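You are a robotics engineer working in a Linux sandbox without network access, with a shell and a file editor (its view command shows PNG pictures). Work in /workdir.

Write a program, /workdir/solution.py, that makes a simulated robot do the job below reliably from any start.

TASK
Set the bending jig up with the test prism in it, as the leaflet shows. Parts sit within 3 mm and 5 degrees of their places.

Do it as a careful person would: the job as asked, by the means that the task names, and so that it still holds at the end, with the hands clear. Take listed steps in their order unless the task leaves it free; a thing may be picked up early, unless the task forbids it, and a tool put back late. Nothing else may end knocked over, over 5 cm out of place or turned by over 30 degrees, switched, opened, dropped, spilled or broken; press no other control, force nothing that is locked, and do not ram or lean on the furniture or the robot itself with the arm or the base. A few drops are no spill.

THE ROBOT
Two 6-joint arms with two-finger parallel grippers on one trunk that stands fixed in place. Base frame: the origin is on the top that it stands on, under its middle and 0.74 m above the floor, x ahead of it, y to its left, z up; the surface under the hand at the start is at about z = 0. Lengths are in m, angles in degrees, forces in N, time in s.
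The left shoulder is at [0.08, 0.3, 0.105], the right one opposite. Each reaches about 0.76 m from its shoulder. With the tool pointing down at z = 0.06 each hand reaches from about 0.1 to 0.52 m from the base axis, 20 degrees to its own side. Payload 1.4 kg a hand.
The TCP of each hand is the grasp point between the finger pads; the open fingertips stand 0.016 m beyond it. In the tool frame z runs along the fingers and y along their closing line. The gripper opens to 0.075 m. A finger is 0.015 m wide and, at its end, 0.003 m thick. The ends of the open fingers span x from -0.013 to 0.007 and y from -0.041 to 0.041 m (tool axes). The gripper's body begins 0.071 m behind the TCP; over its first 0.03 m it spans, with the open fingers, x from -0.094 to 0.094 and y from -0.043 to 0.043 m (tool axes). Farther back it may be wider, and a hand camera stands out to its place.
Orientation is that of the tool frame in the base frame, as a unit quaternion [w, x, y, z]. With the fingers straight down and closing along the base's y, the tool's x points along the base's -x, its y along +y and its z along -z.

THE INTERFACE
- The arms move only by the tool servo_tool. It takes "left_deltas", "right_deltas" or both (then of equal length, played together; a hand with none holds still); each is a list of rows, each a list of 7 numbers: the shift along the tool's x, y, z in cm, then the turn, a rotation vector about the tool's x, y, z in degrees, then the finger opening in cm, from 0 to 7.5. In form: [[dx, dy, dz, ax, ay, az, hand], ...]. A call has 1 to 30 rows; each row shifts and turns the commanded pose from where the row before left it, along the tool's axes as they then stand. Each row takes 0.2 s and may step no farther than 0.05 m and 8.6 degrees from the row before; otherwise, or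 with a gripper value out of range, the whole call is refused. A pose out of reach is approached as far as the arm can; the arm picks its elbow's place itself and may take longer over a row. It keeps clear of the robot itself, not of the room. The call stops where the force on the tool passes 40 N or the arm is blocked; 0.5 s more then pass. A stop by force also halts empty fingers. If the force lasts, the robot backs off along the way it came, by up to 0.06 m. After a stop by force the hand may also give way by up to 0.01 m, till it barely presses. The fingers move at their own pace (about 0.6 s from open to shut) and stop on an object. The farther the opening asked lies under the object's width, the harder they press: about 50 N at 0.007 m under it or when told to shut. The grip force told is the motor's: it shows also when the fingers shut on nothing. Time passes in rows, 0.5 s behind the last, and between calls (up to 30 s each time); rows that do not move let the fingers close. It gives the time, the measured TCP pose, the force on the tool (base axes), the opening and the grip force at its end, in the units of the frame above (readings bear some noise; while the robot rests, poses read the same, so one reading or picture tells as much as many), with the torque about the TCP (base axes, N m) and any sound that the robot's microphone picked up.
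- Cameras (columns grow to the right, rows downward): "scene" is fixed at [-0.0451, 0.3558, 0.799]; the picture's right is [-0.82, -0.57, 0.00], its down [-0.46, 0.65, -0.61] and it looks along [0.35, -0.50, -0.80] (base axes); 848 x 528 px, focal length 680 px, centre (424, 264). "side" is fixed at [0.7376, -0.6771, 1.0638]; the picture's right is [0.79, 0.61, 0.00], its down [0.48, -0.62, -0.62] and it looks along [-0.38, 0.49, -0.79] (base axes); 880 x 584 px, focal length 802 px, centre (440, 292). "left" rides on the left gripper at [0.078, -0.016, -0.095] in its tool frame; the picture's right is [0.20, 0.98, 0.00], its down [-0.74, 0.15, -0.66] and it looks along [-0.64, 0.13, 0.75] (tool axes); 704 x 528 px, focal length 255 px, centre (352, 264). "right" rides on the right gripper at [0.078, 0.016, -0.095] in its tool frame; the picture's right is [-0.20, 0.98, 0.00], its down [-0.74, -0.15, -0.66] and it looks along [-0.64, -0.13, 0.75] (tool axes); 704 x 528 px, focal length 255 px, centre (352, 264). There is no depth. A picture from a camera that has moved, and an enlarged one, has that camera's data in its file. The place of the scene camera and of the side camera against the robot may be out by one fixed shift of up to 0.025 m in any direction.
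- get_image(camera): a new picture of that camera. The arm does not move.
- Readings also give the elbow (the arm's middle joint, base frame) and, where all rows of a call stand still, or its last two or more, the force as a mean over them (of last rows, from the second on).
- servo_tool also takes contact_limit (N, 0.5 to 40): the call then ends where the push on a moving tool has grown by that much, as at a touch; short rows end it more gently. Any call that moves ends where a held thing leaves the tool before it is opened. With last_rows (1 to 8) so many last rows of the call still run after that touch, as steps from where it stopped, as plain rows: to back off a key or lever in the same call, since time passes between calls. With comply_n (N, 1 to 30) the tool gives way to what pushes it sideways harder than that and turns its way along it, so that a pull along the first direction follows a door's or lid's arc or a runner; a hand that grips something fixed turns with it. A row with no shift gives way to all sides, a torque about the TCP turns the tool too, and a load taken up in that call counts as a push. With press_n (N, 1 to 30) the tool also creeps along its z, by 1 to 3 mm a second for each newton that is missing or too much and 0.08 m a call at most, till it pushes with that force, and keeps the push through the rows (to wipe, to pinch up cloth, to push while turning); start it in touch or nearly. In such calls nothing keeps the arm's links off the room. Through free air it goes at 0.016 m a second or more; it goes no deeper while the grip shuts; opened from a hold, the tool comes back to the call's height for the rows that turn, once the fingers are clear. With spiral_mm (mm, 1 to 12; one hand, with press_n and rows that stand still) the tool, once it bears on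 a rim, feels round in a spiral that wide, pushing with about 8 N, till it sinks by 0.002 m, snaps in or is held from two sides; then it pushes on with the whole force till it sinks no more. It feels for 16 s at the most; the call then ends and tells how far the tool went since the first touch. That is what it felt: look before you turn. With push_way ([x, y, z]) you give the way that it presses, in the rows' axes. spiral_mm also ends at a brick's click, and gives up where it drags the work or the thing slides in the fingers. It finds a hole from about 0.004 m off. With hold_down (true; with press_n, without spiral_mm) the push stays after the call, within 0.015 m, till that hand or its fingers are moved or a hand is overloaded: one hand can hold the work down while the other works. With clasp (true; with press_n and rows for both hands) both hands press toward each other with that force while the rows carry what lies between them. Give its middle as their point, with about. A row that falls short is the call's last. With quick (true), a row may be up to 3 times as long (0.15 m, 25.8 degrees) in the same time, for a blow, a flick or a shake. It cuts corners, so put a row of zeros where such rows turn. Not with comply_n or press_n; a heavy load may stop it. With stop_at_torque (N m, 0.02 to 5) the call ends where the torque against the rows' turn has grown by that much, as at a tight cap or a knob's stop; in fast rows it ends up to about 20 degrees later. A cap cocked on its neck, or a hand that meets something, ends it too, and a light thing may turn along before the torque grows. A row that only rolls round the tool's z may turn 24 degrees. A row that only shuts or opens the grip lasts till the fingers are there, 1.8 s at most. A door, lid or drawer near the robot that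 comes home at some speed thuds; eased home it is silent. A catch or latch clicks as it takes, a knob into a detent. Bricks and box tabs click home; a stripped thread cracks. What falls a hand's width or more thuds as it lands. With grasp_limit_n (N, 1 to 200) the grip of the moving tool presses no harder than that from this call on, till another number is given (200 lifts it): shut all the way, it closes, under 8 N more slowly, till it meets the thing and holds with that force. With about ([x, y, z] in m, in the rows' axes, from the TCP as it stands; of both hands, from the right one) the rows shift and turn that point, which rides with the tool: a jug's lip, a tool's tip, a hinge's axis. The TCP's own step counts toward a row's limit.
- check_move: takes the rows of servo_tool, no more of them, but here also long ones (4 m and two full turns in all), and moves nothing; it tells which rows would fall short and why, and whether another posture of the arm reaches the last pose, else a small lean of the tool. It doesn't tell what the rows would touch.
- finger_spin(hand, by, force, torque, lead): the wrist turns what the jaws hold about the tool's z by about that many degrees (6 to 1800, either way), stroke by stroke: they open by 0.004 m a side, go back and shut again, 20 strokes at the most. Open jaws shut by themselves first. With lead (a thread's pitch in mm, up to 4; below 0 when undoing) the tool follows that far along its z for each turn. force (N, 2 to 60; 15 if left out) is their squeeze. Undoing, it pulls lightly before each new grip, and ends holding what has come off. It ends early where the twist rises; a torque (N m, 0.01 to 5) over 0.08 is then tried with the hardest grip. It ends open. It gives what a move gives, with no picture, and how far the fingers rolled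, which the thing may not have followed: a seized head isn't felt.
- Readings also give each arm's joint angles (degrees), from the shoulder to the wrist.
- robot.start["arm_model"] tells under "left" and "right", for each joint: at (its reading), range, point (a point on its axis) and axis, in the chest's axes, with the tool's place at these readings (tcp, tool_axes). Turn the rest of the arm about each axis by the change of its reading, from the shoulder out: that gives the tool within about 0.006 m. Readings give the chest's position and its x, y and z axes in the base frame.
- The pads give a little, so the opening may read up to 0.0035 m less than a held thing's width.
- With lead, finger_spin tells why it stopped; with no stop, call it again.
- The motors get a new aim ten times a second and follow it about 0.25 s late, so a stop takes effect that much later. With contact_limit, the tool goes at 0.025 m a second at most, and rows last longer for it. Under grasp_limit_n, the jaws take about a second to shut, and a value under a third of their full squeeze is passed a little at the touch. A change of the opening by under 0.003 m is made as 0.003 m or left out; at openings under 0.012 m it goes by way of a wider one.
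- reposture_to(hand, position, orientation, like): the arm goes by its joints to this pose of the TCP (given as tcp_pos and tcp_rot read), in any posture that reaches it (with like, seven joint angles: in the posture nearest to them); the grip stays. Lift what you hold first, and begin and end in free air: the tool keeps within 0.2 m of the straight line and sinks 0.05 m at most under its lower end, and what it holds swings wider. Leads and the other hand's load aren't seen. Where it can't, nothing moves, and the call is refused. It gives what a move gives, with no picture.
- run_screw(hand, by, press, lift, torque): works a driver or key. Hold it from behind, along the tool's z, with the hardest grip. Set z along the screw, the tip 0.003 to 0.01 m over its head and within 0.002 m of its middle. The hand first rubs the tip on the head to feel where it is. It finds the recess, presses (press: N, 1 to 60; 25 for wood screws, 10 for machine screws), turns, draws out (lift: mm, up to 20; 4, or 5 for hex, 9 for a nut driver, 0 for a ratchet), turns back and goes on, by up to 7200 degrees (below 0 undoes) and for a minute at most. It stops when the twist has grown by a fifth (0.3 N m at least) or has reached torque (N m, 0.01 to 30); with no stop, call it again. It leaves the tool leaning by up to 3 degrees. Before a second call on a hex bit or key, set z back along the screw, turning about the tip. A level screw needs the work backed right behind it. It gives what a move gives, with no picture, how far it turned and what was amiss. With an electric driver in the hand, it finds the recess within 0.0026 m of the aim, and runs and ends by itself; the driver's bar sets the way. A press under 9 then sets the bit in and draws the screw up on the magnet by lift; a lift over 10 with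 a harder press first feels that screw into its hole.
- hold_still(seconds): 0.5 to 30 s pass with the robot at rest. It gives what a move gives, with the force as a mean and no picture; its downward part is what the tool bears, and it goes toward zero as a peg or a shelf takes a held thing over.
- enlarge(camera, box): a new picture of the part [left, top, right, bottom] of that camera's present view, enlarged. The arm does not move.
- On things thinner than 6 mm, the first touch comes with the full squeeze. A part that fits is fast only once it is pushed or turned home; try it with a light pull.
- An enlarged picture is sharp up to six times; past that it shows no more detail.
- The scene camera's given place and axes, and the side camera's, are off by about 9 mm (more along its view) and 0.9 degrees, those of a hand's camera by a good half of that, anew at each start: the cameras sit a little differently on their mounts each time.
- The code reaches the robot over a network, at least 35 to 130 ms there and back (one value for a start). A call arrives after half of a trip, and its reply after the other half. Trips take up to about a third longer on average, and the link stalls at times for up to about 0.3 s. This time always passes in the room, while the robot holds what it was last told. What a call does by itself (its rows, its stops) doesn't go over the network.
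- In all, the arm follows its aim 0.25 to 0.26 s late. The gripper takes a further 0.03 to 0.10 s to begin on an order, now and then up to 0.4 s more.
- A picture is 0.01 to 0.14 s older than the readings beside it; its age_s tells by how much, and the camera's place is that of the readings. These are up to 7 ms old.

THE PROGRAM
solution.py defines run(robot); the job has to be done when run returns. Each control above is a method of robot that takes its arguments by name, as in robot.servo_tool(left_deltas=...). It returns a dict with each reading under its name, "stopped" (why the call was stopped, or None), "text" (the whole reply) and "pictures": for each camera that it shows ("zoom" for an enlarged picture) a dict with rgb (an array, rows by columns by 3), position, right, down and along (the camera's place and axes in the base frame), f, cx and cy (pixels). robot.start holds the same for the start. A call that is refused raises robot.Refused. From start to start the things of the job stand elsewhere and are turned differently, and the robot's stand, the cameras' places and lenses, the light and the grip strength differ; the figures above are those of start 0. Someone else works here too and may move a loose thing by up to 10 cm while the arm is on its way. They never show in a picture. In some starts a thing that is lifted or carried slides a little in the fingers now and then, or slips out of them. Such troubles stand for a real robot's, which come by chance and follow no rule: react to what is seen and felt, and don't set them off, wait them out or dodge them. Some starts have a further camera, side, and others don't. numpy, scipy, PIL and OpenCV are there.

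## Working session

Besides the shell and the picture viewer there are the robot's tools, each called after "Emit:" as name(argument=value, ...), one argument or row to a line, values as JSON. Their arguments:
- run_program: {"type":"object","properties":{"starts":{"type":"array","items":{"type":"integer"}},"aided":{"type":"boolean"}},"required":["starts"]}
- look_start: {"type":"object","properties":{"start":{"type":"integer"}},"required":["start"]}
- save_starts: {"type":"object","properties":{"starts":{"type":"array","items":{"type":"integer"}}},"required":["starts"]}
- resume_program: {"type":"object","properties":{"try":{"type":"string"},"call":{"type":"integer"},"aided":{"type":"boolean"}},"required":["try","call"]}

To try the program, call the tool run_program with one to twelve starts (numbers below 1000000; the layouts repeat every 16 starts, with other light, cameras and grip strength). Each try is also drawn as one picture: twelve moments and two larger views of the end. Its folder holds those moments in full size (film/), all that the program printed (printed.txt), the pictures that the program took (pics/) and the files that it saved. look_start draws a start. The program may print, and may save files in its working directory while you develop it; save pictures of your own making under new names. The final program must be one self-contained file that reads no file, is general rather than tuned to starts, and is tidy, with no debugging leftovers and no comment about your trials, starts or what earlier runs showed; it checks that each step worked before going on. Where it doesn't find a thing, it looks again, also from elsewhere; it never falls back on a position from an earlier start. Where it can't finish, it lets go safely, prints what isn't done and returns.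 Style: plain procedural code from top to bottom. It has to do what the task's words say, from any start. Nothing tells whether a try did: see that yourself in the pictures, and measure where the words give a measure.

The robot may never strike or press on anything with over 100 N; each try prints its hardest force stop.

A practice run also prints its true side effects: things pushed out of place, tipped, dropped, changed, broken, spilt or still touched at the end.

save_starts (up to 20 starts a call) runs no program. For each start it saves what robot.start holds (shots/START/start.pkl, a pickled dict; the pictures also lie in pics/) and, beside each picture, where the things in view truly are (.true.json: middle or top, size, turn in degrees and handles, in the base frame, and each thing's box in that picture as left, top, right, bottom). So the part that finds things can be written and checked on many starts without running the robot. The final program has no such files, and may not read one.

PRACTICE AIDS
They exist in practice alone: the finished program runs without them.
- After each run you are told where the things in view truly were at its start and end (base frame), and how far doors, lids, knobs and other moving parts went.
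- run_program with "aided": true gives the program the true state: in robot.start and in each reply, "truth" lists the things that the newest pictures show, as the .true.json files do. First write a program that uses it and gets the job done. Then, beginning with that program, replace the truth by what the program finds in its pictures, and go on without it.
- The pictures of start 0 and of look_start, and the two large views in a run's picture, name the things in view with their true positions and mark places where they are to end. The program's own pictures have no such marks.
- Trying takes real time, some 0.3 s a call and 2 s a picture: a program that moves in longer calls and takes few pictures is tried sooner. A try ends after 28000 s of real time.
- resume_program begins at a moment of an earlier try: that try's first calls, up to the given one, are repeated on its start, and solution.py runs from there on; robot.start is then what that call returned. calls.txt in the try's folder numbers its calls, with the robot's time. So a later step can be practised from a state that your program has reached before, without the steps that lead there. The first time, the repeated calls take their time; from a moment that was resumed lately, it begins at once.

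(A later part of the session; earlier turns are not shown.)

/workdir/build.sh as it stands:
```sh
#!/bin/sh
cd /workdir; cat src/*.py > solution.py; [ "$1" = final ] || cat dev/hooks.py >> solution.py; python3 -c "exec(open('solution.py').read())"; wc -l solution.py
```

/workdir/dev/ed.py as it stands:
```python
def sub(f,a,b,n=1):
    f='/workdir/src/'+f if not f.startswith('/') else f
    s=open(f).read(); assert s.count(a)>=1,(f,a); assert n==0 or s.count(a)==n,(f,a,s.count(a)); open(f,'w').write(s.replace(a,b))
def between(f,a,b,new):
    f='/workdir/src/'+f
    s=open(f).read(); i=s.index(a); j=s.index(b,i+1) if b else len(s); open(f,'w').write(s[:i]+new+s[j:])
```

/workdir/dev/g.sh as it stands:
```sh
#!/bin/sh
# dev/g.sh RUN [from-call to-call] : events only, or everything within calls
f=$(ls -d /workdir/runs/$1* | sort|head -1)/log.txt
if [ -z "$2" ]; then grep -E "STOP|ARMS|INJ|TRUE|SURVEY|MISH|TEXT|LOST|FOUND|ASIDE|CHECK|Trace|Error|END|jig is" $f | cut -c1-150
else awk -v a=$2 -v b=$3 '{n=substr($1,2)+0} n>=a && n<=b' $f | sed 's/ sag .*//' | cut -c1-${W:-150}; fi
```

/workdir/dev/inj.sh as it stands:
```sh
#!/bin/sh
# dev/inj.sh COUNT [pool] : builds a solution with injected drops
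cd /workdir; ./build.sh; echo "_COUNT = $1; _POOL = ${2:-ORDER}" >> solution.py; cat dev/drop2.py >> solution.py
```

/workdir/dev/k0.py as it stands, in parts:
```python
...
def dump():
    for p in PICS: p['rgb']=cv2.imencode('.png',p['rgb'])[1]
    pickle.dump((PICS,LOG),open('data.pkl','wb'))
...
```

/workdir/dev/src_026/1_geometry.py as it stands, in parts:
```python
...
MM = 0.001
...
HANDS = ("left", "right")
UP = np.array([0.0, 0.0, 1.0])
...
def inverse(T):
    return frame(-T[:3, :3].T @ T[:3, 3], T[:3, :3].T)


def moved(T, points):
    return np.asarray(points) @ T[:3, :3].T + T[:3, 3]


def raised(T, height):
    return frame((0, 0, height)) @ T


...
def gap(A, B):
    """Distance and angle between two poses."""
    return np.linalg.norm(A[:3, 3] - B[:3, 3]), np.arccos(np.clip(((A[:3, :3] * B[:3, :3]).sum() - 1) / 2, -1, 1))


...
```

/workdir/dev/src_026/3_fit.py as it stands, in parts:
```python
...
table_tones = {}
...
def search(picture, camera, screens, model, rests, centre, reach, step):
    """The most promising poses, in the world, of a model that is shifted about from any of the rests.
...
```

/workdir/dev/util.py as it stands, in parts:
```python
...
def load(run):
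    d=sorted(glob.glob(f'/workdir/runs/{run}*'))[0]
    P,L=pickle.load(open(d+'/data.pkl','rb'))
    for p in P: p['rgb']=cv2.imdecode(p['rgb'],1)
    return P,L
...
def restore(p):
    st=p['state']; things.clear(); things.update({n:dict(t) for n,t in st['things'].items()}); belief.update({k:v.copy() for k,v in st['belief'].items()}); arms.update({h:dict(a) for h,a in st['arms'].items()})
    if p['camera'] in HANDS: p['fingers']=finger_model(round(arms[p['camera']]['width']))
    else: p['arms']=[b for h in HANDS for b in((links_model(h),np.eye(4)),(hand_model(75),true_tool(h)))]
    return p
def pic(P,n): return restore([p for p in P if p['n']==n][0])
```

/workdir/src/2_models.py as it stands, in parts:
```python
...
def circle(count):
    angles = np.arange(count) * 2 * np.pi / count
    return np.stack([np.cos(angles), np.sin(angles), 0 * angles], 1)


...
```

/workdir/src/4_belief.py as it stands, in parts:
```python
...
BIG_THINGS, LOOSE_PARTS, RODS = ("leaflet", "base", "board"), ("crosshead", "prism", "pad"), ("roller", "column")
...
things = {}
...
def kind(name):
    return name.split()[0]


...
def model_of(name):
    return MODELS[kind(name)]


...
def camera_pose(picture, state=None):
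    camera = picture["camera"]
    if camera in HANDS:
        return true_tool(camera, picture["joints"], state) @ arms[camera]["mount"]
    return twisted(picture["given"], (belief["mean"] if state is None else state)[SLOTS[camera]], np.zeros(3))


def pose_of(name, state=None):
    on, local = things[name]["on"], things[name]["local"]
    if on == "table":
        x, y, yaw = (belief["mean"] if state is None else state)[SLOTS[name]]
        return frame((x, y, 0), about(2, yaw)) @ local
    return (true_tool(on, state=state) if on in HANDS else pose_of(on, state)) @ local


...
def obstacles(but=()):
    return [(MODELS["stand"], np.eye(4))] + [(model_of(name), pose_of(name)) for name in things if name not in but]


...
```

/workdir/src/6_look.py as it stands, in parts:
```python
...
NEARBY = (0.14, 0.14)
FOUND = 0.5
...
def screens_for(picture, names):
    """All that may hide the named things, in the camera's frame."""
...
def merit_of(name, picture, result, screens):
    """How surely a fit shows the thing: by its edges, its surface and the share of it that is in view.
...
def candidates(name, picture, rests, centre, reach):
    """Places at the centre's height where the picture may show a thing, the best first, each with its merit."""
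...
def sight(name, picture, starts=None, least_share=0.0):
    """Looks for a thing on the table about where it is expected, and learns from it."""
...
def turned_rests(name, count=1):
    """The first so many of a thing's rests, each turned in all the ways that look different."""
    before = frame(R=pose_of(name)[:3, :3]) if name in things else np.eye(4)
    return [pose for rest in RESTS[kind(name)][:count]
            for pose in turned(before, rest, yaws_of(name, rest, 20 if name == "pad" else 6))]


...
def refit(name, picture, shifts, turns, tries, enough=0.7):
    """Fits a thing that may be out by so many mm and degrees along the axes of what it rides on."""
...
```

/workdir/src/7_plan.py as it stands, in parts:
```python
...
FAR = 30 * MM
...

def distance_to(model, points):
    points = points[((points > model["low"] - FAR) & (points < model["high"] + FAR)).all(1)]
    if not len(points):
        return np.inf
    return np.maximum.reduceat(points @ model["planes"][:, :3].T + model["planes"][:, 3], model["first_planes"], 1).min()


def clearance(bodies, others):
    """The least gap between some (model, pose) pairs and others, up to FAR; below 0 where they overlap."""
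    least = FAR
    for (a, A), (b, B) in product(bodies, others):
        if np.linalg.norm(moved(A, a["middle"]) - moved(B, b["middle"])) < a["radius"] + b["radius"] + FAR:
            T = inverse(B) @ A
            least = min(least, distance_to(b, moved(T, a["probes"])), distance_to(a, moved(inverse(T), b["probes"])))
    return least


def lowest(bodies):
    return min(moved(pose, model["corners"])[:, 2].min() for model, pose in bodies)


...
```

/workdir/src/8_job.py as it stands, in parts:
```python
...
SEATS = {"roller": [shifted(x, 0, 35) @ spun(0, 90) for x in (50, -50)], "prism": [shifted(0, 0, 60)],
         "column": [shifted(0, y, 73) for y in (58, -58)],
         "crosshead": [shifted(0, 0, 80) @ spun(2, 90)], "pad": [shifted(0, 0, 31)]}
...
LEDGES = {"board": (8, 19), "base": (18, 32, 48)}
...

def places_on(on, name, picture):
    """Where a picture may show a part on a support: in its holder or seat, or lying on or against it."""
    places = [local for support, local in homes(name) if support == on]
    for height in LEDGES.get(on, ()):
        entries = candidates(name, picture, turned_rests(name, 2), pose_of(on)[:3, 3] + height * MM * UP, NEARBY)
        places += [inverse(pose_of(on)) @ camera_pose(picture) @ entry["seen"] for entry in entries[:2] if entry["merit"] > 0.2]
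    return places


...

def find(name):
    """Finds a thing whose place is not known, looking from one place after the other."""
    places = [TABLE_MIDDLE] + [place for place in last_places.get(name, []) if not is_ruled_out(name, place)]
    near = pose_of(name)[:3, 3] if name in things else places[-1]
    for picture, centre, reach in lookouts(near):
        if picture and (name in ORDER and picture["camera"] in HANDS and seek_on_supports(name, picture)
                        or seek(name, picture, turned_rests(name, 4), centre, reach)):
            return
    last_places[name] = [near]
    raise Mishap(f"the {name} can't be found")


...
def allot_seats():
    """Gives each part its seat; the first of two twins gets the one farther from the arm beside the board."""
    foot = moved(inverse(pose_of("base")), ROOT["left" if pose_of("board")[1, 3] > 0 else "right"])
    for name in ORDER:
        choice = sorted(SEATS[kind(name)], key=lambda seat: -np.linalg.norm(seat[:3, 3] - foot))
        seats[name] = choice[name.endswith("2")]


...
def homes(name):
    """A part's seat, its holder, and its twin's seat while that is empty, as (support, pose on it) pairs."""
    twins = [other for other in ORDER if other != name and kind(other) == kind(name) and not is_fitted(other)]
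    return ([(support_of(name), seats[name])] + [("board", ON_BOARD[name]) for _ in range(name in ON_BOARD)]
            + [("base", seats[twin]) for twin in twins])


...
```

View /tmp/a.png

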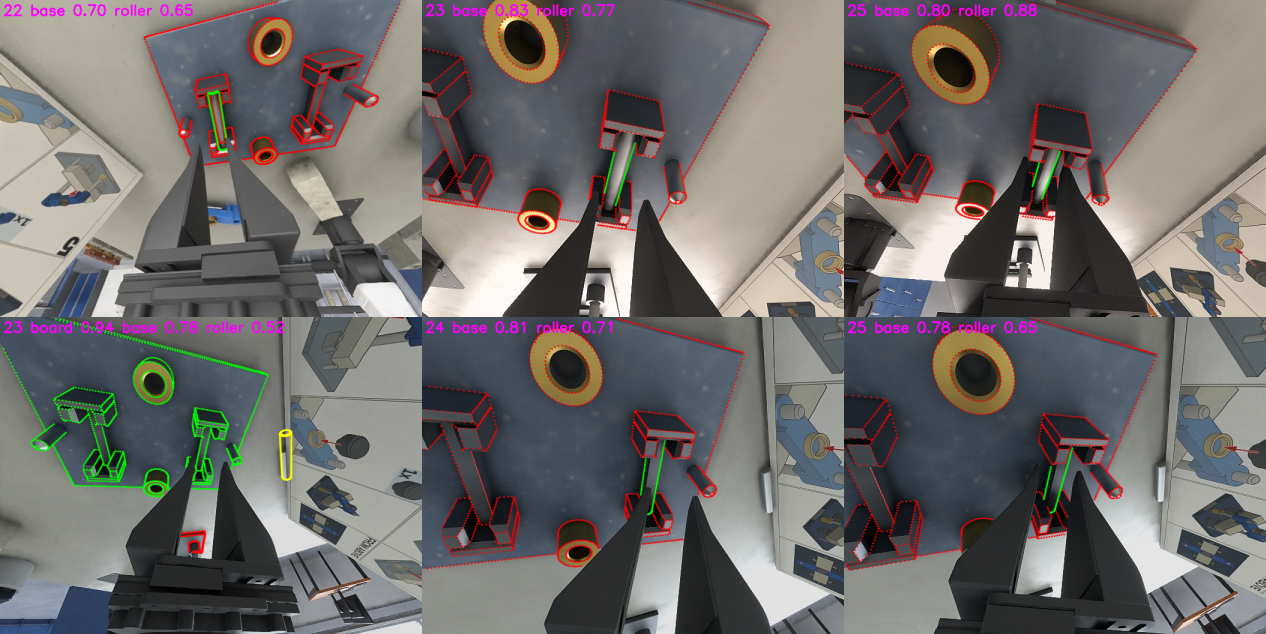

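```bash
cd /workdir; cat > dev/seat.py <<'EOF'
import sys
exec(open('/workdir/dev/util.py').read())
rows=[]
for d in sorted(glob.glob('/workdir/runs/'+sys.argv[1])):
    P,_=load(d.split('/')[-1])
    for p in P:
        T=p['state']['things']
        if p['camera'] not in HANDS or 'base' not in T or 'roller 1' not in T or T.get('prism',{}).get('on')=='base': continue
        restore(p)
        if not sight('base',p,least_share=0.3): continue
        for seat in SEATS['roller']:
            restore(p); sight('base',p)
            there=[n for n in ('roller 1','roller 2') if n in things and gap(pose_of(n),pose_of('base')@seat)[0]<0.012]
            if there and 'fitted' not in things[there[0]] and things[there[0]]['on']!='base': continue
            name=there[0] if there else 'roller 9'
            r=[]
            for sh,tu in (((1.8,1.8,1.2),(2.5,2.5,2.5)),((4,4,5),(7,7,7))):
                things[name]={'on':'base','local':seat}
                res=refit(name,p,sh,tu,16,1)
                r+= [merit_of(name,p,res,screens_for(p,[name])),res['score'],(res['local'][2,3]-seat[2,3])/MM,gap(res['local'],seat)[0]/MM]
            rows.append((bool(there),p['f'],res['share'],*r,d[-8:],p['n']))
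pickle.dump(rows,open(sys.argv[2],'wb'))
EOF
(OMP_NUM_THREADS=1 timeout 560 python3 dev/seat.py '028_start18[0-4]' /tmp/s1.pkl & OMP_NUM_THREADS=1 timeout 560 python3 dev/seat.py '028_start18[5-9]' /tmp/s2.pkl; wait); python3 - <<'EOF'
import pickle,numpy as np
R=pickle.load(open('/tmp/s1.pkl','rb'))+pickle.load(open('/tmp/s2.pkl','rb'))
print(len(R))
f=lambda r:' '.join(f'{x:.2f}' if isinstance(x,float) else str(x) for x in r)
print('neg');[print(f(r)) for r in sorted([r for r in R if not r[0]],key=lambda r:-max(r[3],r[7]))[:12]]
print('neg by score');[print(f(r)) for r in sorted([r for r in R if not r[0]],key=lambda r:-r[4])[:8]]
P=[r for r in R if r[0]]; print('pos',len(P));[print(f(r)) for r in sorted(P,key=lambda r:r[3])[::max(1,len(P)//14)]]
EOF
```

```text
264
neg
False 255.30 0.55 0.38 0.57 0.00 1.16 0.46 0.69 -2.60 3.96 start189 23
False 413.50 0.43 0.00 0.47 -0.04 0.63 0.43 0.65 4.97 7.03 start185 20
False 464.40 0.30 0.00 0.55 -0.17 1.04 0.43 0.80 4.84 6.18 start189 16
False 373.40 0.28 0.00 0.52 -0.02 1.00 0.42 0.69 4.86 6.34 start185 21
False 462.00 0.18 0.38 0.83 -0.03 0.09 0.39 0.83 -0.33 0.33 start181 28
False 394.10 0.26 0.39 0.73 -0.40 1.85 0.35 0.78 -2.12 2.90 start187 29
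False 484.90 0.20 0.36 0.82 0.03 0.13 0.36 0.82 0.22 0.24 start182 17
False 478.00 0.22 0.31 0.74 -0.02 0.05 0.31 0.74 -0.23 0.23 start181 27
False 255.30 0.57 0.24 0.47 0.12 0.33 0.12 0.51 0.58 0.89 start187 27
False 337.80 0.25 0.00 0.56 -0.50 1.29 0.22 0.69 4.76 5.36 start181 31
False 255.30 0.56 0.20 0.45 -0.40 1.34 0.20 0.49 -1.78 1.97 start187 28
False 418.60 0.28 0.00 0.54 -0.34 0.94 0.19 0.69 4.89 6.09 start186 22
neg by score
False 522.50 0.09 0.00 0.98 -0.21 0.94 0.00 0.98 -0.61 0.96 start186 19
False 522.50 0.11 0.00 0.97 0.03 0.75 0.00 0.97 0.12 0.76 start186 19
False 484.90 0.12 0.00 0.96 0.03 0.70 0.00 0.96 0.10 0.71 start185 31
False 492.00 0.10 0.00 0.95 0.02 0.39 0.00 0.95 0.06 0.40 start180 30
False 466.80 0.09 0.00 0.95 0.03 0.66 0.00 0.95 0.10 0.66 start185 32
False 430.70 0.16 0.00 0.95 0.02 0.70 0.00 0.95 0.07 0.70 start187 21
False 406.00 0.16 0.00 0.94 0.02 0.56 0.00 0.94 0.09 0.57 start189 28
False 478.00 0.11 0.00 0.94 0.04 0.79 0.00 0.94 0.13 0.80 start183 19
pos 166
True 412.20 0.29 0.00 0.89 0.08 0.36 0.00 0.87 0.19 0.62 start180 39
True 369.80 0.19 0.00 0.85 0.05 1.13 0.00 0.85 1.18 1.79 start180 47
True 374.40 0.00 0.00 0.00 0.00 0.00 0.00 0.00 0.00 0.00 start180 52
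True 391.60 0.29 0.00 0.80 0.23 0.48 0.00 0.81 0.21 0.57 start180 58
True 493.80 0.46 0.00 0.94 0.21 0.67 0.00 0.78 -1.06 1.33 start181 35
True 255.30 0.00 0.00 0.00 -0.00 0.00 0.00 0.00 -0.00 0.00 start182 26
True 456.20 0.37 0.00 0.82 -0.40 0.85 0.00 0.83 -0.87 0.93 start183 30
True 370.30 0.11 0.00 0.92 -0.05 0.81 0.00 0.92 -0.06 0.79 start183 43
True 348.30 0.00 0.00 0.00 0.00 0.00 0.00 0.00 0.00 0.00 start185 41
True 358.50 0.11 0.00 0.92 -0.05 0.87 0.00 0.92 0.03 1.23 start186 34
True 375.20 0.40 0.00 0.82 -0.04 1.33 0.00 0.83 -0.01 1.52 start187 45
True 368.30 0.00 0.00 0.00 0.00 0.00 0.00 0.00 0.00 0.00 start188 40
True 343.70 0.42 0.00 0.84 -0.20 0.44 0.00 0.87 -0.61 0.98 start189 30
True 343.70 0.54 0.46 0.68 0.15 0.89 0.50 0.78 -4.26 4.64 start189 30
True 413.50 0.46 0.62 0.81 -0.35 1.34 0.62 0.82 -0.76 1.44 start185 20
True 356.60 0.52 0.73 0.88 0.51 0.76 0.73 0.88 1.31 1.36 start187 23
```

```bash
cd /workdir; cat > /tmp/e.py <<'EOF'
import sys; sys.path.insert(0, "dev")
from ed import *
between("7_plan.py", "def distance_to(", "def clearance(", '''def distances_to(model, points):
    """How far each point is from the model, up to FAR; below 0 inside it."""
    near = ((points > model["low"] - FAR) & (points < model["high"] + FAR)).all(1)
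    distances = np.full(len(points), FAR)
    if near.any():
        beyond = points[near] @ model["planes"][:, :3].T + model["planes"][:, 3]
        distances[near] = np.maximum.reduceat(beyond, model["first_planes"], 1).min(1)
    return distances


''')
sub("7_plan.py", '''            least = min(least, distance_to(b, moved(T, a["probes"])), distance_to(a, moved(inverse(T), b["probes"])))
''', '''            least = min(least, distances_to(b, moved(T, a["probes"])).min(),
                        distances_to(a, moved(inverse(T), b["probes"])).min())
''')
between("8_job.py", "def places_on(", "def find(", '''def is_borne(name):
    """Whether a part could stay where it seems to lie: sunk into nothing, with things under it round its middle."""
    model, pose, others = model_of(name), pose_of(name), obstacles([name, "leaflet"])
    points = moved(raised(pose, -5 * MM), model["probes"])
    gaps = np.min([points[:, 2]] + [distances_to(other, moved(inverse(place), points)) for other, place in others], 0)
    feet = points[gaps < 0] - moved(pose, model["middle"])
    return ((feet @ circle(8).T).max(0, initial=-1).min() > -8 * MM
            and min(lowest([(model, pose)]), clearance([(model, pose)], others)) > -4 * MM)


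def places_on(on, name, picture):
    """Where a picture may show a part on a support, and whether that is in a holder or seat, or on or against it."""
    yield from ((local, True) for support, local in homes(name) if support == on)
    for height in LEDGES.get(on, ()):
        entries = candidates(name, picture, turned_rests(name, 2), pose_of(on)[:3, 3] + height * MM * UP, NEARBY)
        for entry in entries[:2]:
            if entry["merit"] > 0.2:
                yield inverse(pose_of(on)) @ camera_pose(picture) @ entry["seen"], False


def settle(name, picture, leeway):
    """Fits a part about where it is thought to be on its support, and tells how surely it is there."""
    result = refit(name, picture, [4 * leeway] * 3, [7 * leeway] * 3, 16, 1)
    things[name]["local"] = result["local"]
    return merit_of(name, picture, result, screens_for(picture, [name]))


def seek_on_supports(name, picture):
    """Searches a hand's picture for a part on the board or on the jig, and checks it in an enlarged one."""
    best = FOUND, None
    supports = [on for on in ("board", "base") if sight(on, picture, least_share=0.1)]
    for on in supports + ["crosshead"] * (name == "pad" and "base" in supports):
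        for local, at_home in places_on(on, name, picture):
            things[name] = {"on": on, "local": local}
            merit = settle(name, picture, 0.4 if at_home and kind(name) in RODS else 1)
            if merit > best[0] and (at_home or is_borne(name)):
                best = merit, things[name]
            del things[name]
    if best[1]:
        things[name] = best[1]
        if settle(name, shoot(picture["camera"], moved(pose_of(name), model_of(name)["corners"])), 0.4) < FOUND:
            del things[name]
    return name in things


''')
EOF
python3 /tmp/e.py; cat > dev/supp.py <<'EOF'
import sys,re
exec(open('/workdir/dev/util.py').read())
# replays the pictures in which a part was found on a support
for d in sorted(sum((glob.glob('/workdir/runs/'+a) for a in sys.argv[1:]),[])):
    if not os.path.exists(d+'/log.txt') or not os.path.exists(d+'/data.pkl'): continue
    L=open(d+'/log.txt').read().splitlines()
    ev=[(k,m) for k,l in enumerate(L) for m in [re.search(r'FOUND (.*?) (board|base|crosshead) (\[.*?\]).*# (\d+)',l)] if m]
    if not ev: continue
    try: P,_=load(d.split('/')[-1])
    except Exception as e: continue
    for k,m in ev:
        name=m[1]; nxt=next((l for l in L[k+1:] if 'MISHAP' in l or 'fingers ' in l or 'PLAN' in l and name not in l),'')
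        p=pic(P,int(m[4])); things.pop(name,None); allot_seats(); table_tones.clear()
        shoot=lambda *a: p
        ok=seek_on_supports(name,p)
        print(d.split('/')[-1],m[4],name,m[2],m[3],'BAD ' if 'MISHAP' in nxt else 'good','->',ok and (things[name]['on'],(pose_of(name)[:3,3]/MM).round().tolist()),flush=True)
EOF
(OMP_NUM_THREADS=1 timeout 570 python3 dev/supp.py '02[89]_*' > /tmp/h1.txt 2>&1 & OMP_NUM_THREADS=1 timeout 570 python3 dev/supp.py '02[0-7]_*' > /tmp/h2.txt 2>&1; wait); cat /tmp/h2.txt /tmp/h1.txt | cut -c1-140
```

```text
023_start152 43 roller 2 base [319. 122.   7.] BAD  -> False
023_start152 48 roller 2 base [388.  50.  21.] BAD  -> False
023_start152 51 roller 2 base [322. 120.   5.] BAD  -> False
023_start152 52 roller 2 base [323. 120.   4.] BAD  -> False
023_start152 53 roller 2 base [322. 120.   7.] BAD  -> False
023_start152 54 roller 2 base [322. 122.   7.] BAD  -> False
023_start152 55 roller 2 base [321. 123.   7.] BAD  -> False
024_start168 80 crosshead base [379. 266.  20.] BAD  -> False
024_start168 96 crosshead base [380. 269.  19.] BAD  -> False
024_start168 109 crosshead base [380. 270.  20.] BAD  -> False
024_start168 123 crosshead base [378. 267.  21.] BAD  -> False
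024_start168 136 crosshead base [378. 265.  22.] BAD  -> False
024_start168 152 crosshead base [378. 265.  22.] BAD  -> False
024_start168 168 crosshead base [379. 268.  21.] BAD  -> False
024_start168 184 crosshead base [380. 270.  19.] BAD  -> False
024_start168 199 crosshead base [379. 267.  21.] BAD  -> False
026_start1 69 crosshead base [ 382. -150.   49.] BAD  -> False
027_start172 36 prism base [287. 132.  31.] good -> False
027_start172 40 prism base [307. 143.  24.] BAD  -> False
028_start180 35 roller 2 board [ 350. -356.   22.] good -> ('board', [350.0, -356.0, 22.0])
028_start181 22 roller 1 base [293. -74.  32.] good -> ('base', [293.0, -72.0, 35.0])
028_start181 92 column 2 board [ 262. -272.   19.] BAD  -> False
028_start181 139 column 2 board [ 315. -526.   23.] BAD  -> False
028_start182 24 roller 2 board [ 349. -282.   23.] BAD  -> ('board', [395.0, -293.0, 12.0])
028_start182 26 roller 2 board [ 397. -293.   13.] good -> ('board', [395.0, -294.0, 12.0])
028_start183 26 roller 2 board [ 402. -353.   21.] good -> ('board', [402.0, -353.0, 21.0])
028_start184 24 roller 1 base [584. -10.  15.] BAD  -> False
028_start184 34 roller 1 base [584.  -5.  18.] BAD  -> ('base', [483.0, 86.0, 35.0])
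028_start185 19 roller 1 base [372. -99.  37.] good -> ('base', [372.0, -99.0, 37.0])
028_start187 27 roller 2 base [300.  53.  31.] BAD  -> False
028_start187 28 roller 2 base [301.  54.  34.] good -> ('base', [295.0, 51.0, 54.0])
028_start188 23 roller 1 base [327. -12.  35.] good -> ('base', [327.0, -12.0, 35.0])
028_start188 65 column 2 board [ 423. -129.   14.] BAD  -> ('board', [423.0, -129.0, 14.0])
028_start188 74 column 2 board [469. -66.  20.] BAD  -> False
028_start188 76 column 2 board [470. -72.  16.] BAD  -> ('board', [470.0, -72.0, 16.0])
028_start188 99 column 2 base [417. -28.  47.] BAD  -> ('board', [446.0, -114.0, 62.0])
028_start188 118 column 2 base [415.  -1.  55.] BAD  -> False
028_start188 130 column 2 base [317.  77.  24.] BAD  -> False
028_start188 133 column 2 board [ 412. -189.   10.] BAD  -> ('board', [410.0, -191.0, 12.0])
028_start188 157 column 2 base [417. -28.  47.] BAD  -> ('board', [464.0, -56.0, 10.0])
028_start188 170 column 2 base [ 315. -103.   22.] BAD  -> False
028_start188 172 column 2 board [ 422. -213.   19.] BAD  -> False
028_start188 194 column 2 base [396. -12.  61.] BAD  -> False
028_start189 23 roller 2 base [235.   9.  23.] good -> ('base', [235.0, 9.0, 23.0])
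029_start184 1 roller 1 board [ 290. -215.   20.] BAD  -> ('base', [396.0, 53.0, 19.0])
029_start184 3 roller 1 base [383. 180.  39.] BAD  -> False
029_start184 15 roller 1 base [397. 149.  51.] BAD  -> ('base', [396.0, 149.0, 52.0])
029_start184 19 roller 1 base [517.  39.  54.] BAD  -> ('board', [283.0, -109.0, 12.0])
029_start184 21 roller 1 base [493. 100.  39.] BAD  -> ('base', [493.0, 100.0, 39.0])
029_start184 23 roller 1 base [492.  93.  32.] good -> ('board', [389.0, -152.0, 15.0])
```

```bash
cd /workdir; dev/g.sh 028_start187 | sed -n 3,14p; cp -r src dev/src_029; dev/inj.sh 2
```

```text
[52 136s] CHECK roller 1 [-0.2  0.5  0.5] 0.7
[65 167s] INJECT roller 2 [290.  53.  81.]
[66 168s] MISHAP injected drop of roller 2
[66 168s] LOST roller 2 [290.  53.  78.]
[68 169s] FOUND roller 2 base [300.  53.  31.] z [-0.83 -0.55 -0.02] # 27
[68 169s] LOST roller 2 [300.  53.  31.]
[68 169s] MISHAP no hand can take the roller 2 where it seems to lie
[69 169s] FOUND roller 2 base [301.  54.  34.] z [-0.84 -0.54  0.01] # 28
[75 232s] CHECK roller 2 [ 9.3 12.7 -1.5] 0.8
[78 237s] CHECK roller 2 [ 8.9 12.7 -1.5] 0.9
[81 241s] ASIDE roller 2 [350. 225.   5.]
[94 303s] LOST roller 2 [354. 227.   5.]
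1995 solution.py
```

Emit:
run_program(
  starts=[190,191,192,193,194,195,196,197,198,199],
)

```text
start 190: the program ran to its end; ended at 507 s after 217 calls; force stops 0; side effects: none; picture: runs/030_start190/film.png
truly, at the start (base frame, m): bending jig base middle [0.357, 0.037, 0.026], turned -130.0 degrees; support roller middle [0.35, -0.299, 0.021], turned -75.0 degrees; guide column middle [0.296, -0.231, 0.063], turned -75.0 degrees; support roller middle [0.364, -0.352, 0.021], turned -75.0 degrees; guide column middle [0.364, -0.213, 0.063], turned -75.0 degrees; test prism middle [0.349, 0.329, 0.02], turned 109.0 degrees; crosshead middle [0.536, 0.075, 0.019], turned -179.0 degrees; pressure pad middle [0.555, 0.282, 0.011], turned 122.0 degrees; jig parts board middle [0.345, -0.28, 0.016], turned -75.0 degrees; leaflet middle [0.711, 0.083, 0.133], turned -86.0 degrees
truly, at the end (base frame, m): bending jig base middle [0.357, 0.037, 0.026], turned -130.0 degrees; support roller middle [0.389, 0.076, 0.035], turned -130.0 degrees; guide column middle [0.313, 0.074, 0.073], turned -39.0 degrees; support roller middle [0.324, -0.001, 0.035], turned -131.0 degrees; guide column middle [0.402, -0.001, 0.073], turned -55.0 degrees; test prism middle [0.355, 0.036, 0.06], turned 50.0 degrees; crosshead middle [0.358, 0.036, 0.099], turned -131.0 degrees; pressure pad middle [0.358, 0.036, 0.122], turned 77.0 degrees
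Trying again, as injected drop of roller 2.
Trying again, as injected drop of prism.
The jig is set up.

start 191: the program ran to its end; ended at 636 s after 261 calls; force stops 0; side effects: none; picture: runs/030_start191/film.png
truly, at the start (base frame, m): bending jig base middle [0.252, 0.073, 0.026], turned 136.0 degrees; support roller middle [0.319, -0.216, 0.021], turned -105.0 degrees; guide column middle [0.306, -0.13, 0.063], turned -105.0 degrees; support roller middle [0.306, -0.269, 0.021], turned -105.0 degrees; guide column middle [0.373, -0.147, 0.063], turned -105.0 degrees; test prism middle [0.436, 0.133, 0.02], turned 101.0 degrees; crosshead middle [0.448, 0.294, 0.019], turned -113.0 degrees; pressure pad middle [0.363, 0.468, 0.011], turned -11.0 degrees; jig parts board middle [0.324, -0.196, 0.016], turned -105.0 degrees; leaflet middle [0.695, 0.182, 0.133], turned -81.0 degrees
truly, at the end (base frame, m): bending jig base middle [0.252, 0.073, 0.026], turned 136.0 degrees; support roller middle [0.216, 0.108, 0.035], turned -44.0 degrees; guide column middle [0.211, 0.031, 0.073], turned -74.0 degrees; support roller middle [0.288, 0.039, 0.035], turned -44.0 degrees; guide column middle [0.29, 0.116, 0.073], turned -68.0 degrees; test prism middle [0.253, 0.074, 0.06], turned 136.0 degrees; crosshead middle [0.25, 0.073, 0.099], turned 138.0 degrees; pressure pad middle [0.168, 0.358, 0.011], turned -157.0 degrees
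Trying again, as injected drop of pad.
Trying again, as the left arm was stopped: stopped in row 8 (left hand): the held thing left the tool; the commanded pose is now the measured one.
Trying again, as there is no free way for the left arm.
Trying again, as there is no free way for the left arm.
Trying again, as there is no free way for the left arm.
Trying again, as there is no free way for the left arm.
Trying again, as there is no free way for the left arm.
Not fitted: pad.

start 192: the program ran to its end; ended at 443 s after 197 calls; force stops 0; side effects: none; picture: runs/030_start192/film.png
truly, at the start (base frame, m): bending jig base middle [0.227, -0.064, 0.026], turned 105.0 degrees; support roller middle [0.241, -0.365, 0.021], turned -124.0 degrees; guide column middle [0.257, -0.279, 0.063], turned -124.0 degrees; support roller middle [0.21, -0.41, 0.021], turned -124.0 degrees; guide column middle [0.315, -0.318, 0.063], turned -124.0 degrees; test prism middle [0.389, 0.035, 0.02], turned 74.0 degrees; crosshead middle [0.493, 0.097, 0.019], turned 174.0 degrees; pressure pad middle [0.205, 0.231, 0.011], turned 174.0 degrees; jig parts board middle [0.252, -0.348, 0.016], turned -124.0 degrees; leaflet middle [0.676, -0.071, 0.133], turned -91.0 degrees
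truly, at the end (base frame, m): bending jig base middle [0.227, -0.064, 0.026], turned 105.0 degrees; support roller middle [0.214, -0.015, 0.035], turned -76.0 degrees; guide column middle [0.171, -0.079, 0.073], turned -66.0 degrees; support roller middle [0.24, -0.113, 0.035], turned -75.0 degrees; guide column middle [0.284, -0.05, 0.073], turned -75.0 degrees; test prism middle [0.227, -0.064, 0.06], turned 105.0 degrees; crosshead middle [0.228, -0.064, 0.099], turned 104.0 degrees; pressure pad middle [0.228, -0.065, 0.122], turned 84.0 degrees; jig parts board middle [0.252, -0.348, 0.016], turned -124.0 degrees
Trying again, as injected drop of roller 1.
Trying again, as injected drop of column 1.
The jig is set up.

start 193: the program ran to its end; ended at 837 s after 299 calls; force stops 0; side effects: none; picture: runs/030_start193/film.png
truly, at the start (base frame, m): bending jig base middle [0.342, -0.003, 0.026], turned 30.0 degrees; support roller middle [0.425, -0.31, 0.021], turned -114.0 degrees; guide column middle [0.426, -0.223, 0.063], turned -114.0 degrees; support roller middle [0.403, -0.361, 0.021], turned -114.0 degrees; guide column middle [0.49, -0.251, 0.063], turned -114.0 degrees; test prism middle [0.356, 0.369, 0.02], turned 127.0 degrees; crosshead middle [0.503, 0.256, 0.019], turned 177.0 degrees; pressure pad middle [0.15, 0.08, 0.011], turned 132.0 degrees; jig parts board middle [0.434, -0.292, 0.016], turned -114.0 degrees; leaflet middle [0.694, -0.032, 0.133], turned -88.0 degrees
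truly, at the end (base frame, m): bending jig base middle [0.342, -0.003, 0.026], turned 30.0 degrees; guide column middle [0.371, -0.053, 0.073], turned -80.0 degrees; support roller middle [0.298, -0.027, 0.035], turned 30.0 degrees; guide column middle [0.313, 0.048, 0.073], turned -60.0 degrees; test prism middle [0.343, -0.002, 0.06], turned -150.0 degrees; crosshead middle [0.342, -0.002, 0.099], turned -150.0 degrees; pressure pad middle [0.342, -0.002, 0.122], turned 96.0 degrees
Trying again, as injected drop of roller 1.
Trying again, as injected drop of column 2.
Trying again, as the column 2 is not where it should be.
Trying again, as the column 2 is not where it should be.
Trying again, as the column 2 is not where it should be.
The jig is set up.

start 194: the program ran to its end; ended at 594 s after 260 calls; force stops 0; side effects: none; picture: runs/030_start194/film.png
truly, at the start (base frame, m): bending jig base middle [0.345, 0.016, 0.026], turned -21.0 degrees; support roller middle [0.49, -0.319, 0.021], turned -92.0 degrees; guide column middle [0.458, -0.238, 0.063], turned -92.0 degrees; support roller middle [0.488, -0.374, 0.021], turned -92.0 degrees; guide column middle [0.528, -0.241, 0.063], turned -92.0 degrees; test prism middle [0.342, 0.309, 0.02], turned 0.0 degrees; crosshead middle [0.4, 0.207, 0.019], turned 101.0 degrees; pressure pad middle [0.531, 0.28, 0.011], turned 21.0 degrees; jig parts board middle [0.491, -0.299, 0.016], turned -92.0 degrees; leaflet middle [0.7, -0.005, 0.133], turned -89.0 degrees
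truly, at the end (base frame, m): bending jig base middle [0.345, 0.016, 0.026], turned -21.0 degrees; support roller middle [0.392, -0.001, 0.035], turned -21.0 degrees; guide column middle [0.324, -0.038, 0.073], turned -51.0 degrees; support roller middle [0.299, 0.034, 0.035], turned -21.0 degrees; guide column middle [0.365, 0.07, 0.073], turned -51.0 degrees; test prism middle [0.345, 0.016, 0.06], turned -21.0 degrees; crosshead middle [0.345, 0.017, 0.099], turned -21.0 degrees; pressure pad middle [0.345, 0.017, 0.122], turned -16.0 degrees
Trying again, as injected drop of roller 1.
Trying again, as the prism is not where it should be.
Trying again, as injected drop of crosshead.
The jig is set up.

start 195: the program ran to its end; ended at 1849 s after 556 calls; force stops 0; side effects: none; picture: runs/030_start195/film.png
truly, at the start (base frame, m): bending jig base middle [0.323, -0.036, 0.026], turned -68.0 degrees; support roller middle [0.426, -0.378, 0.021], turned -102.0 degrees; guide column middle [0.408, -0.292, 0.063], turned -102.0 degrees; support roller middle [0.415, -0.432, 0.021], turned -102.0 degrees; guide column middle [0.477, -0.307, 0.063], turned -102.0 degrees; test prism middle [0.284, 0.299, 0.02], turned 31.0 degrees; crosshead middle [0.472, 0.345, 0.019], turned 119.0 degrees; pressure pad middle [0.582, 0.196, 0.011], turned 105.0 degrees; jig parts board middle [0.43, -0.358, 0.016], turned -102.0 degrees; leaflet middle [0.649, -0.137, 0.133], turned -95.0 degrees
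truly, at the end (base frame, m): bending jig base middle [0.323, -0.036, 0.026], turned -68.0 degrees; guide column middle [0.269, -0.058, 0.073], turned -48.0 degrees; guide column middle [0.377, -0.014, 0.073], turned -58.0 degrees; test prism middle [0.324, -0.034, 0.06], turned -68.0 degrees; crosshead middle [0.323, -0.036, 0.099], turned 112.0 degrees; pressure pad middle [0.319, -0.035, 0.13], turned 70.0 degrees
Trying again, as injected drop of crosshead.
Trying again, as injected drop of pad.
Trying again, as the pad can't be found.
Trying again, as the pad can't be found.
Trying again, as the pad can't be found.
Trying again, as the pad can't be found.
Trying again, as the pad can't be found.
Not fitted: pad.

start 196: the program ran to its end; ended at 629 s after 262 calls; force stops 0; side effects: none; picture: runs/030_start196/film.png
truly, at the start (base frame, m): bending jig base middle [0.49, 0.105, 0.026], turned -92.0 degrees; support roller middle [0.345, -0.3, 0.021], turned -80.0 degrees; guide column middle [0.297, -0.227, 0.063], turned -80.0 degrees; support roller middle [0.354, -0.354, 0.021], turned -80.0 degrees; guide column middle [0.366, -0.215, 0.063], turned -80.0 degrees; test prism middle [0.335, 0.127, 0.02], turned -103.0 degrees; crosshead middle [0.311, -0.048, 0.019], turned 159.0 degrees; pressure pad middle [0.299, 0.281, 0.011], turned 63.0 degrees; jig parts board middle [0.342, -0.28, 0.016], turned -80.0 degrees; leaflet middle [0.731, 0.001, 0.133], turned -88.0 degrees
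truly, at the end (base frame, m): bending jig base middle [0.49, 0.105, 0.026], turned -92.0 degrees; support roller middle [0.492, 0.155, 0.035], turned -92.0 degrees; guide column middle [0.432, 0.107, 0.073], turned -52.0 degrees; support roller middle [0.489, 0.056, 0.035], turned -92.0 degrees; guide column middle [0.548, 0.103, 0.073], turned -41.0 degrees; test prism middle [0.49, 0.106, 0.06], turned 88.0 degrees; crosshead middle [0.491, 0.105, 0.099], turned -92.0 degrees; pressure pad middle [0.491, 0.105, 0.122], turned 46.0 degrees
Trying again, as the prism has slid in the fingers.
Trying again, as injected drop of crosshead.
Trying again, as the left arm was stopped: stopped in row 11 (left hand): the held thing left the tool; the commanded pose is now the measured one.
Trying again, as injected drop of pad.
The jig is set up.

start 197: the program ran to its end; ended at 623 s after 253 calls; force stops 0; side effects: none; picture: runs/030_start197/film.png
truly, at the start (base frame, m): bending jig base middle [0.245, -0.071, 0.026], turned 178.0 degrees; support roller middle [0.29, -0.402, 0.021], turned -76.0 degrees; guide column middle [0.237, -0.333, 0.063], turned -76.0 degrees; support roller middle [0.304, -0.456, 0.021], turned -76.0 degrees; guide column middle [0.305, -0.316, 0.063], turned -77.0 degrees; test prism middle [0.151, 0.121, 0.02], turned 117.0 degrees; crosshead middle [0.358, 0.154, 0.019], turned -115.0 degrees; pressure pad middle [0.435, 0.252, 0.011], turned 75.0 degrees; jig parts board middle [0.286, -0.383, 0.016], turned -76.0 degrees; leaflet middle [0.582, -0.169, 0.133], turned -78.0 degrees
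truly, at the end (base frame, m): bending jig base middle [0.245, -0.071, 0.026], turned 178.0 degrees; support roller middle [0.294, -0.072, 0.035], turned -2.0 degrees; guide column middle [0.243, -0.129, 0.073], turned -25.0 degrees; support roller middle [0.195, -0.068, 0.035], turned -2.0 degrees; guide column middle [0.248, -0.013, 0.073], turned -15.0 degrees; test prism middle [0.244, -0.071, 0.06], turned -1.0 degrees; crosshead middle [0.246, -0.071, 0.099], turned 178.0 degrees; pressure pad middle [0.246, -0.071, 0.122], turned -156.0 degrees; jig parts board middle [0.286, -0.383, 0.016], turned -76.0 degrees
Trying again, as the prism has slid in the fingers.
Trying again, as injected drop of pad.
The jig is set up.

start 198: the program ran to its end; ended at 502 s after 222 calls; force stops 0; side effects: none; picture: runs/030_start198/film.png
truly, at the start (base frame, m): bending jig base middle [0.406, -0.002, 0.026], turned 21.0 degrees; support roller middle [0.36, -0.279, 0.021], turned -80.0 degrees; guide column middle [0.311, -0.207, 0.063], turned -80.0 degrees; support roller middle [0.37, -0.333, 0.021], turned -80.0 degrees; guide column middle [0.38, -0.194, 0.063], turned -80.0 degrees; test prism middle [0.37, 0.363, 0.02], turned 4.0 degrees; crosshead middle [0.182, 0.049, 0.019], turned -30.0 degrees; pressure pad middle [0.49, 0.21, 0.011], turned -90.0 degrees; jig parts board middle [0.356, -0.26, 0.016], turned -80.0 degrees; leaflet middle [0.676, 0.064, 0.133], turned -92.0 degrees
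truly, at the end (base frame, m): bending jig base middle [0.406, -0.002, 0.026], turned 21.0 degrees; support roller middle [0.453, 0.016, 0.035], turned -159.0 degrees; guide column middle [0.427, -0.056, 0.073], turned -69.0 degrees; support roller middle [0.359, -0.02, 0.035], turned 21.0 degrees; guide column middle [0.385, 0.052, 0.073], turned -49.0 degrees; test prism middle [0.406, -0.003, 0.06], turned 21.0 degrees; crosshead middle [0.407, -0.001, 0.099], turned 21.0 degrees; pressure pad middle [0.407, -0.001, 0.122], turned -123.0 degrees
Trying again, as injected drop of prism.
The jig is set up.

start 199: the program ran to its end; ended at 1890 s after 474 calls; force stops 0; side effects: none; picture: runs/030_start199/film.png
truly, at the start (base frame, m): bending jig base middle [0.208, -0.014, 0.026], turned 36.0 degrees; support roller middle [0.384, -0.299, 0.021], turned -84.0 degrees; guide column middle [0.342, -0.223, 0.063], turned -84.0 degrees; support roller middle [0.389, -0.354, 0.021], turned -84.0 degrees; guide column middle [0.411, -0.216, 0.063], turned -84.0 degrees; test prism middle [0.229, 0.361, 0.02], turned -5.0 degrees; crosshead middle [0.398, 0.261, 0.019], turned -42.0 degrees; pressure pad middle [0.356, 0.146, 0.011], turned 89.0 degrees; jig parts board middle [0.382, -0.279, 0.016], turned -84.0 degrees; leaflet middle [0.624, -0.059, 0.133], turned -101.0 degrees
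truly, at the end (base frame, m): bending jig base middle [0.208, -0.014, 0.026], turned 36.0 degrees; guide column middle [0.342, -0.223, 0.063], turned -84.0 degrees; test prism middle [0.209, -0.013, 0.06], turned -144.0 degrees; crosshead middle [0.398, 0.261, 0.019], turned -42.0 degrees; pressure pad middle [0.356, 0.146, 0.011], turned 89.0 degrees
Trying again, as injected drop of column 1.
Trying again, as the column 1 can't be found.
Trying again, as the column 1 can't be found.
Trying again, as the column 1 can't be found.
Trying again, as the column 1 can't be found.
Trying again, as the column 1 can't be found.
Not fitted: column 1, column 2, crosshead, pad.
```

```bash
cd /workdir && ls && wc -l src/*.py && cat build.sh && cat dev/g.sh
```

```text
build.sh
dev
mont.py
pics
runs
shots
solution.py
src
start0
  134 src/1_geometry.py
  238 src/2_models.py
  264 src/3_fit.py
  149 src/4_belief.py
  119 src/5_arm.py
  260 src/6_look.py
  299 src/7_plan.py
  451 src/8_job.py
 1914 total
#!/bin/sh
cd /workdir; cat src/*.py > solution.py; [ "$1" = final ] || cat dev/hooks.py >> solution.py; python3 -c "exec(open('solution.py').read())"; wc -l solution.py
#!/bin/sh
# dev/g.sh RUN [from-call to-call] : events only, or everything within calls
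f=$(ls -d /workdir/runs/$1* | sort|head -1)/log.txt
if [ -z "$2" ]; then grep -E "STOP|ARMS|INJ|TRUE|SURVEY|MISH|TEXT|LOST|FOUND|ASIDE|CHECK|Trace|Error|END|jig is" $f | cut -c1-150
else awk -v a=$2 -v b=$3 '{n=substr($1,2)+0} n>=a && n<=b' $f | sed 's/ sag .*//' | cut -c1-${W:-150}; fi
```

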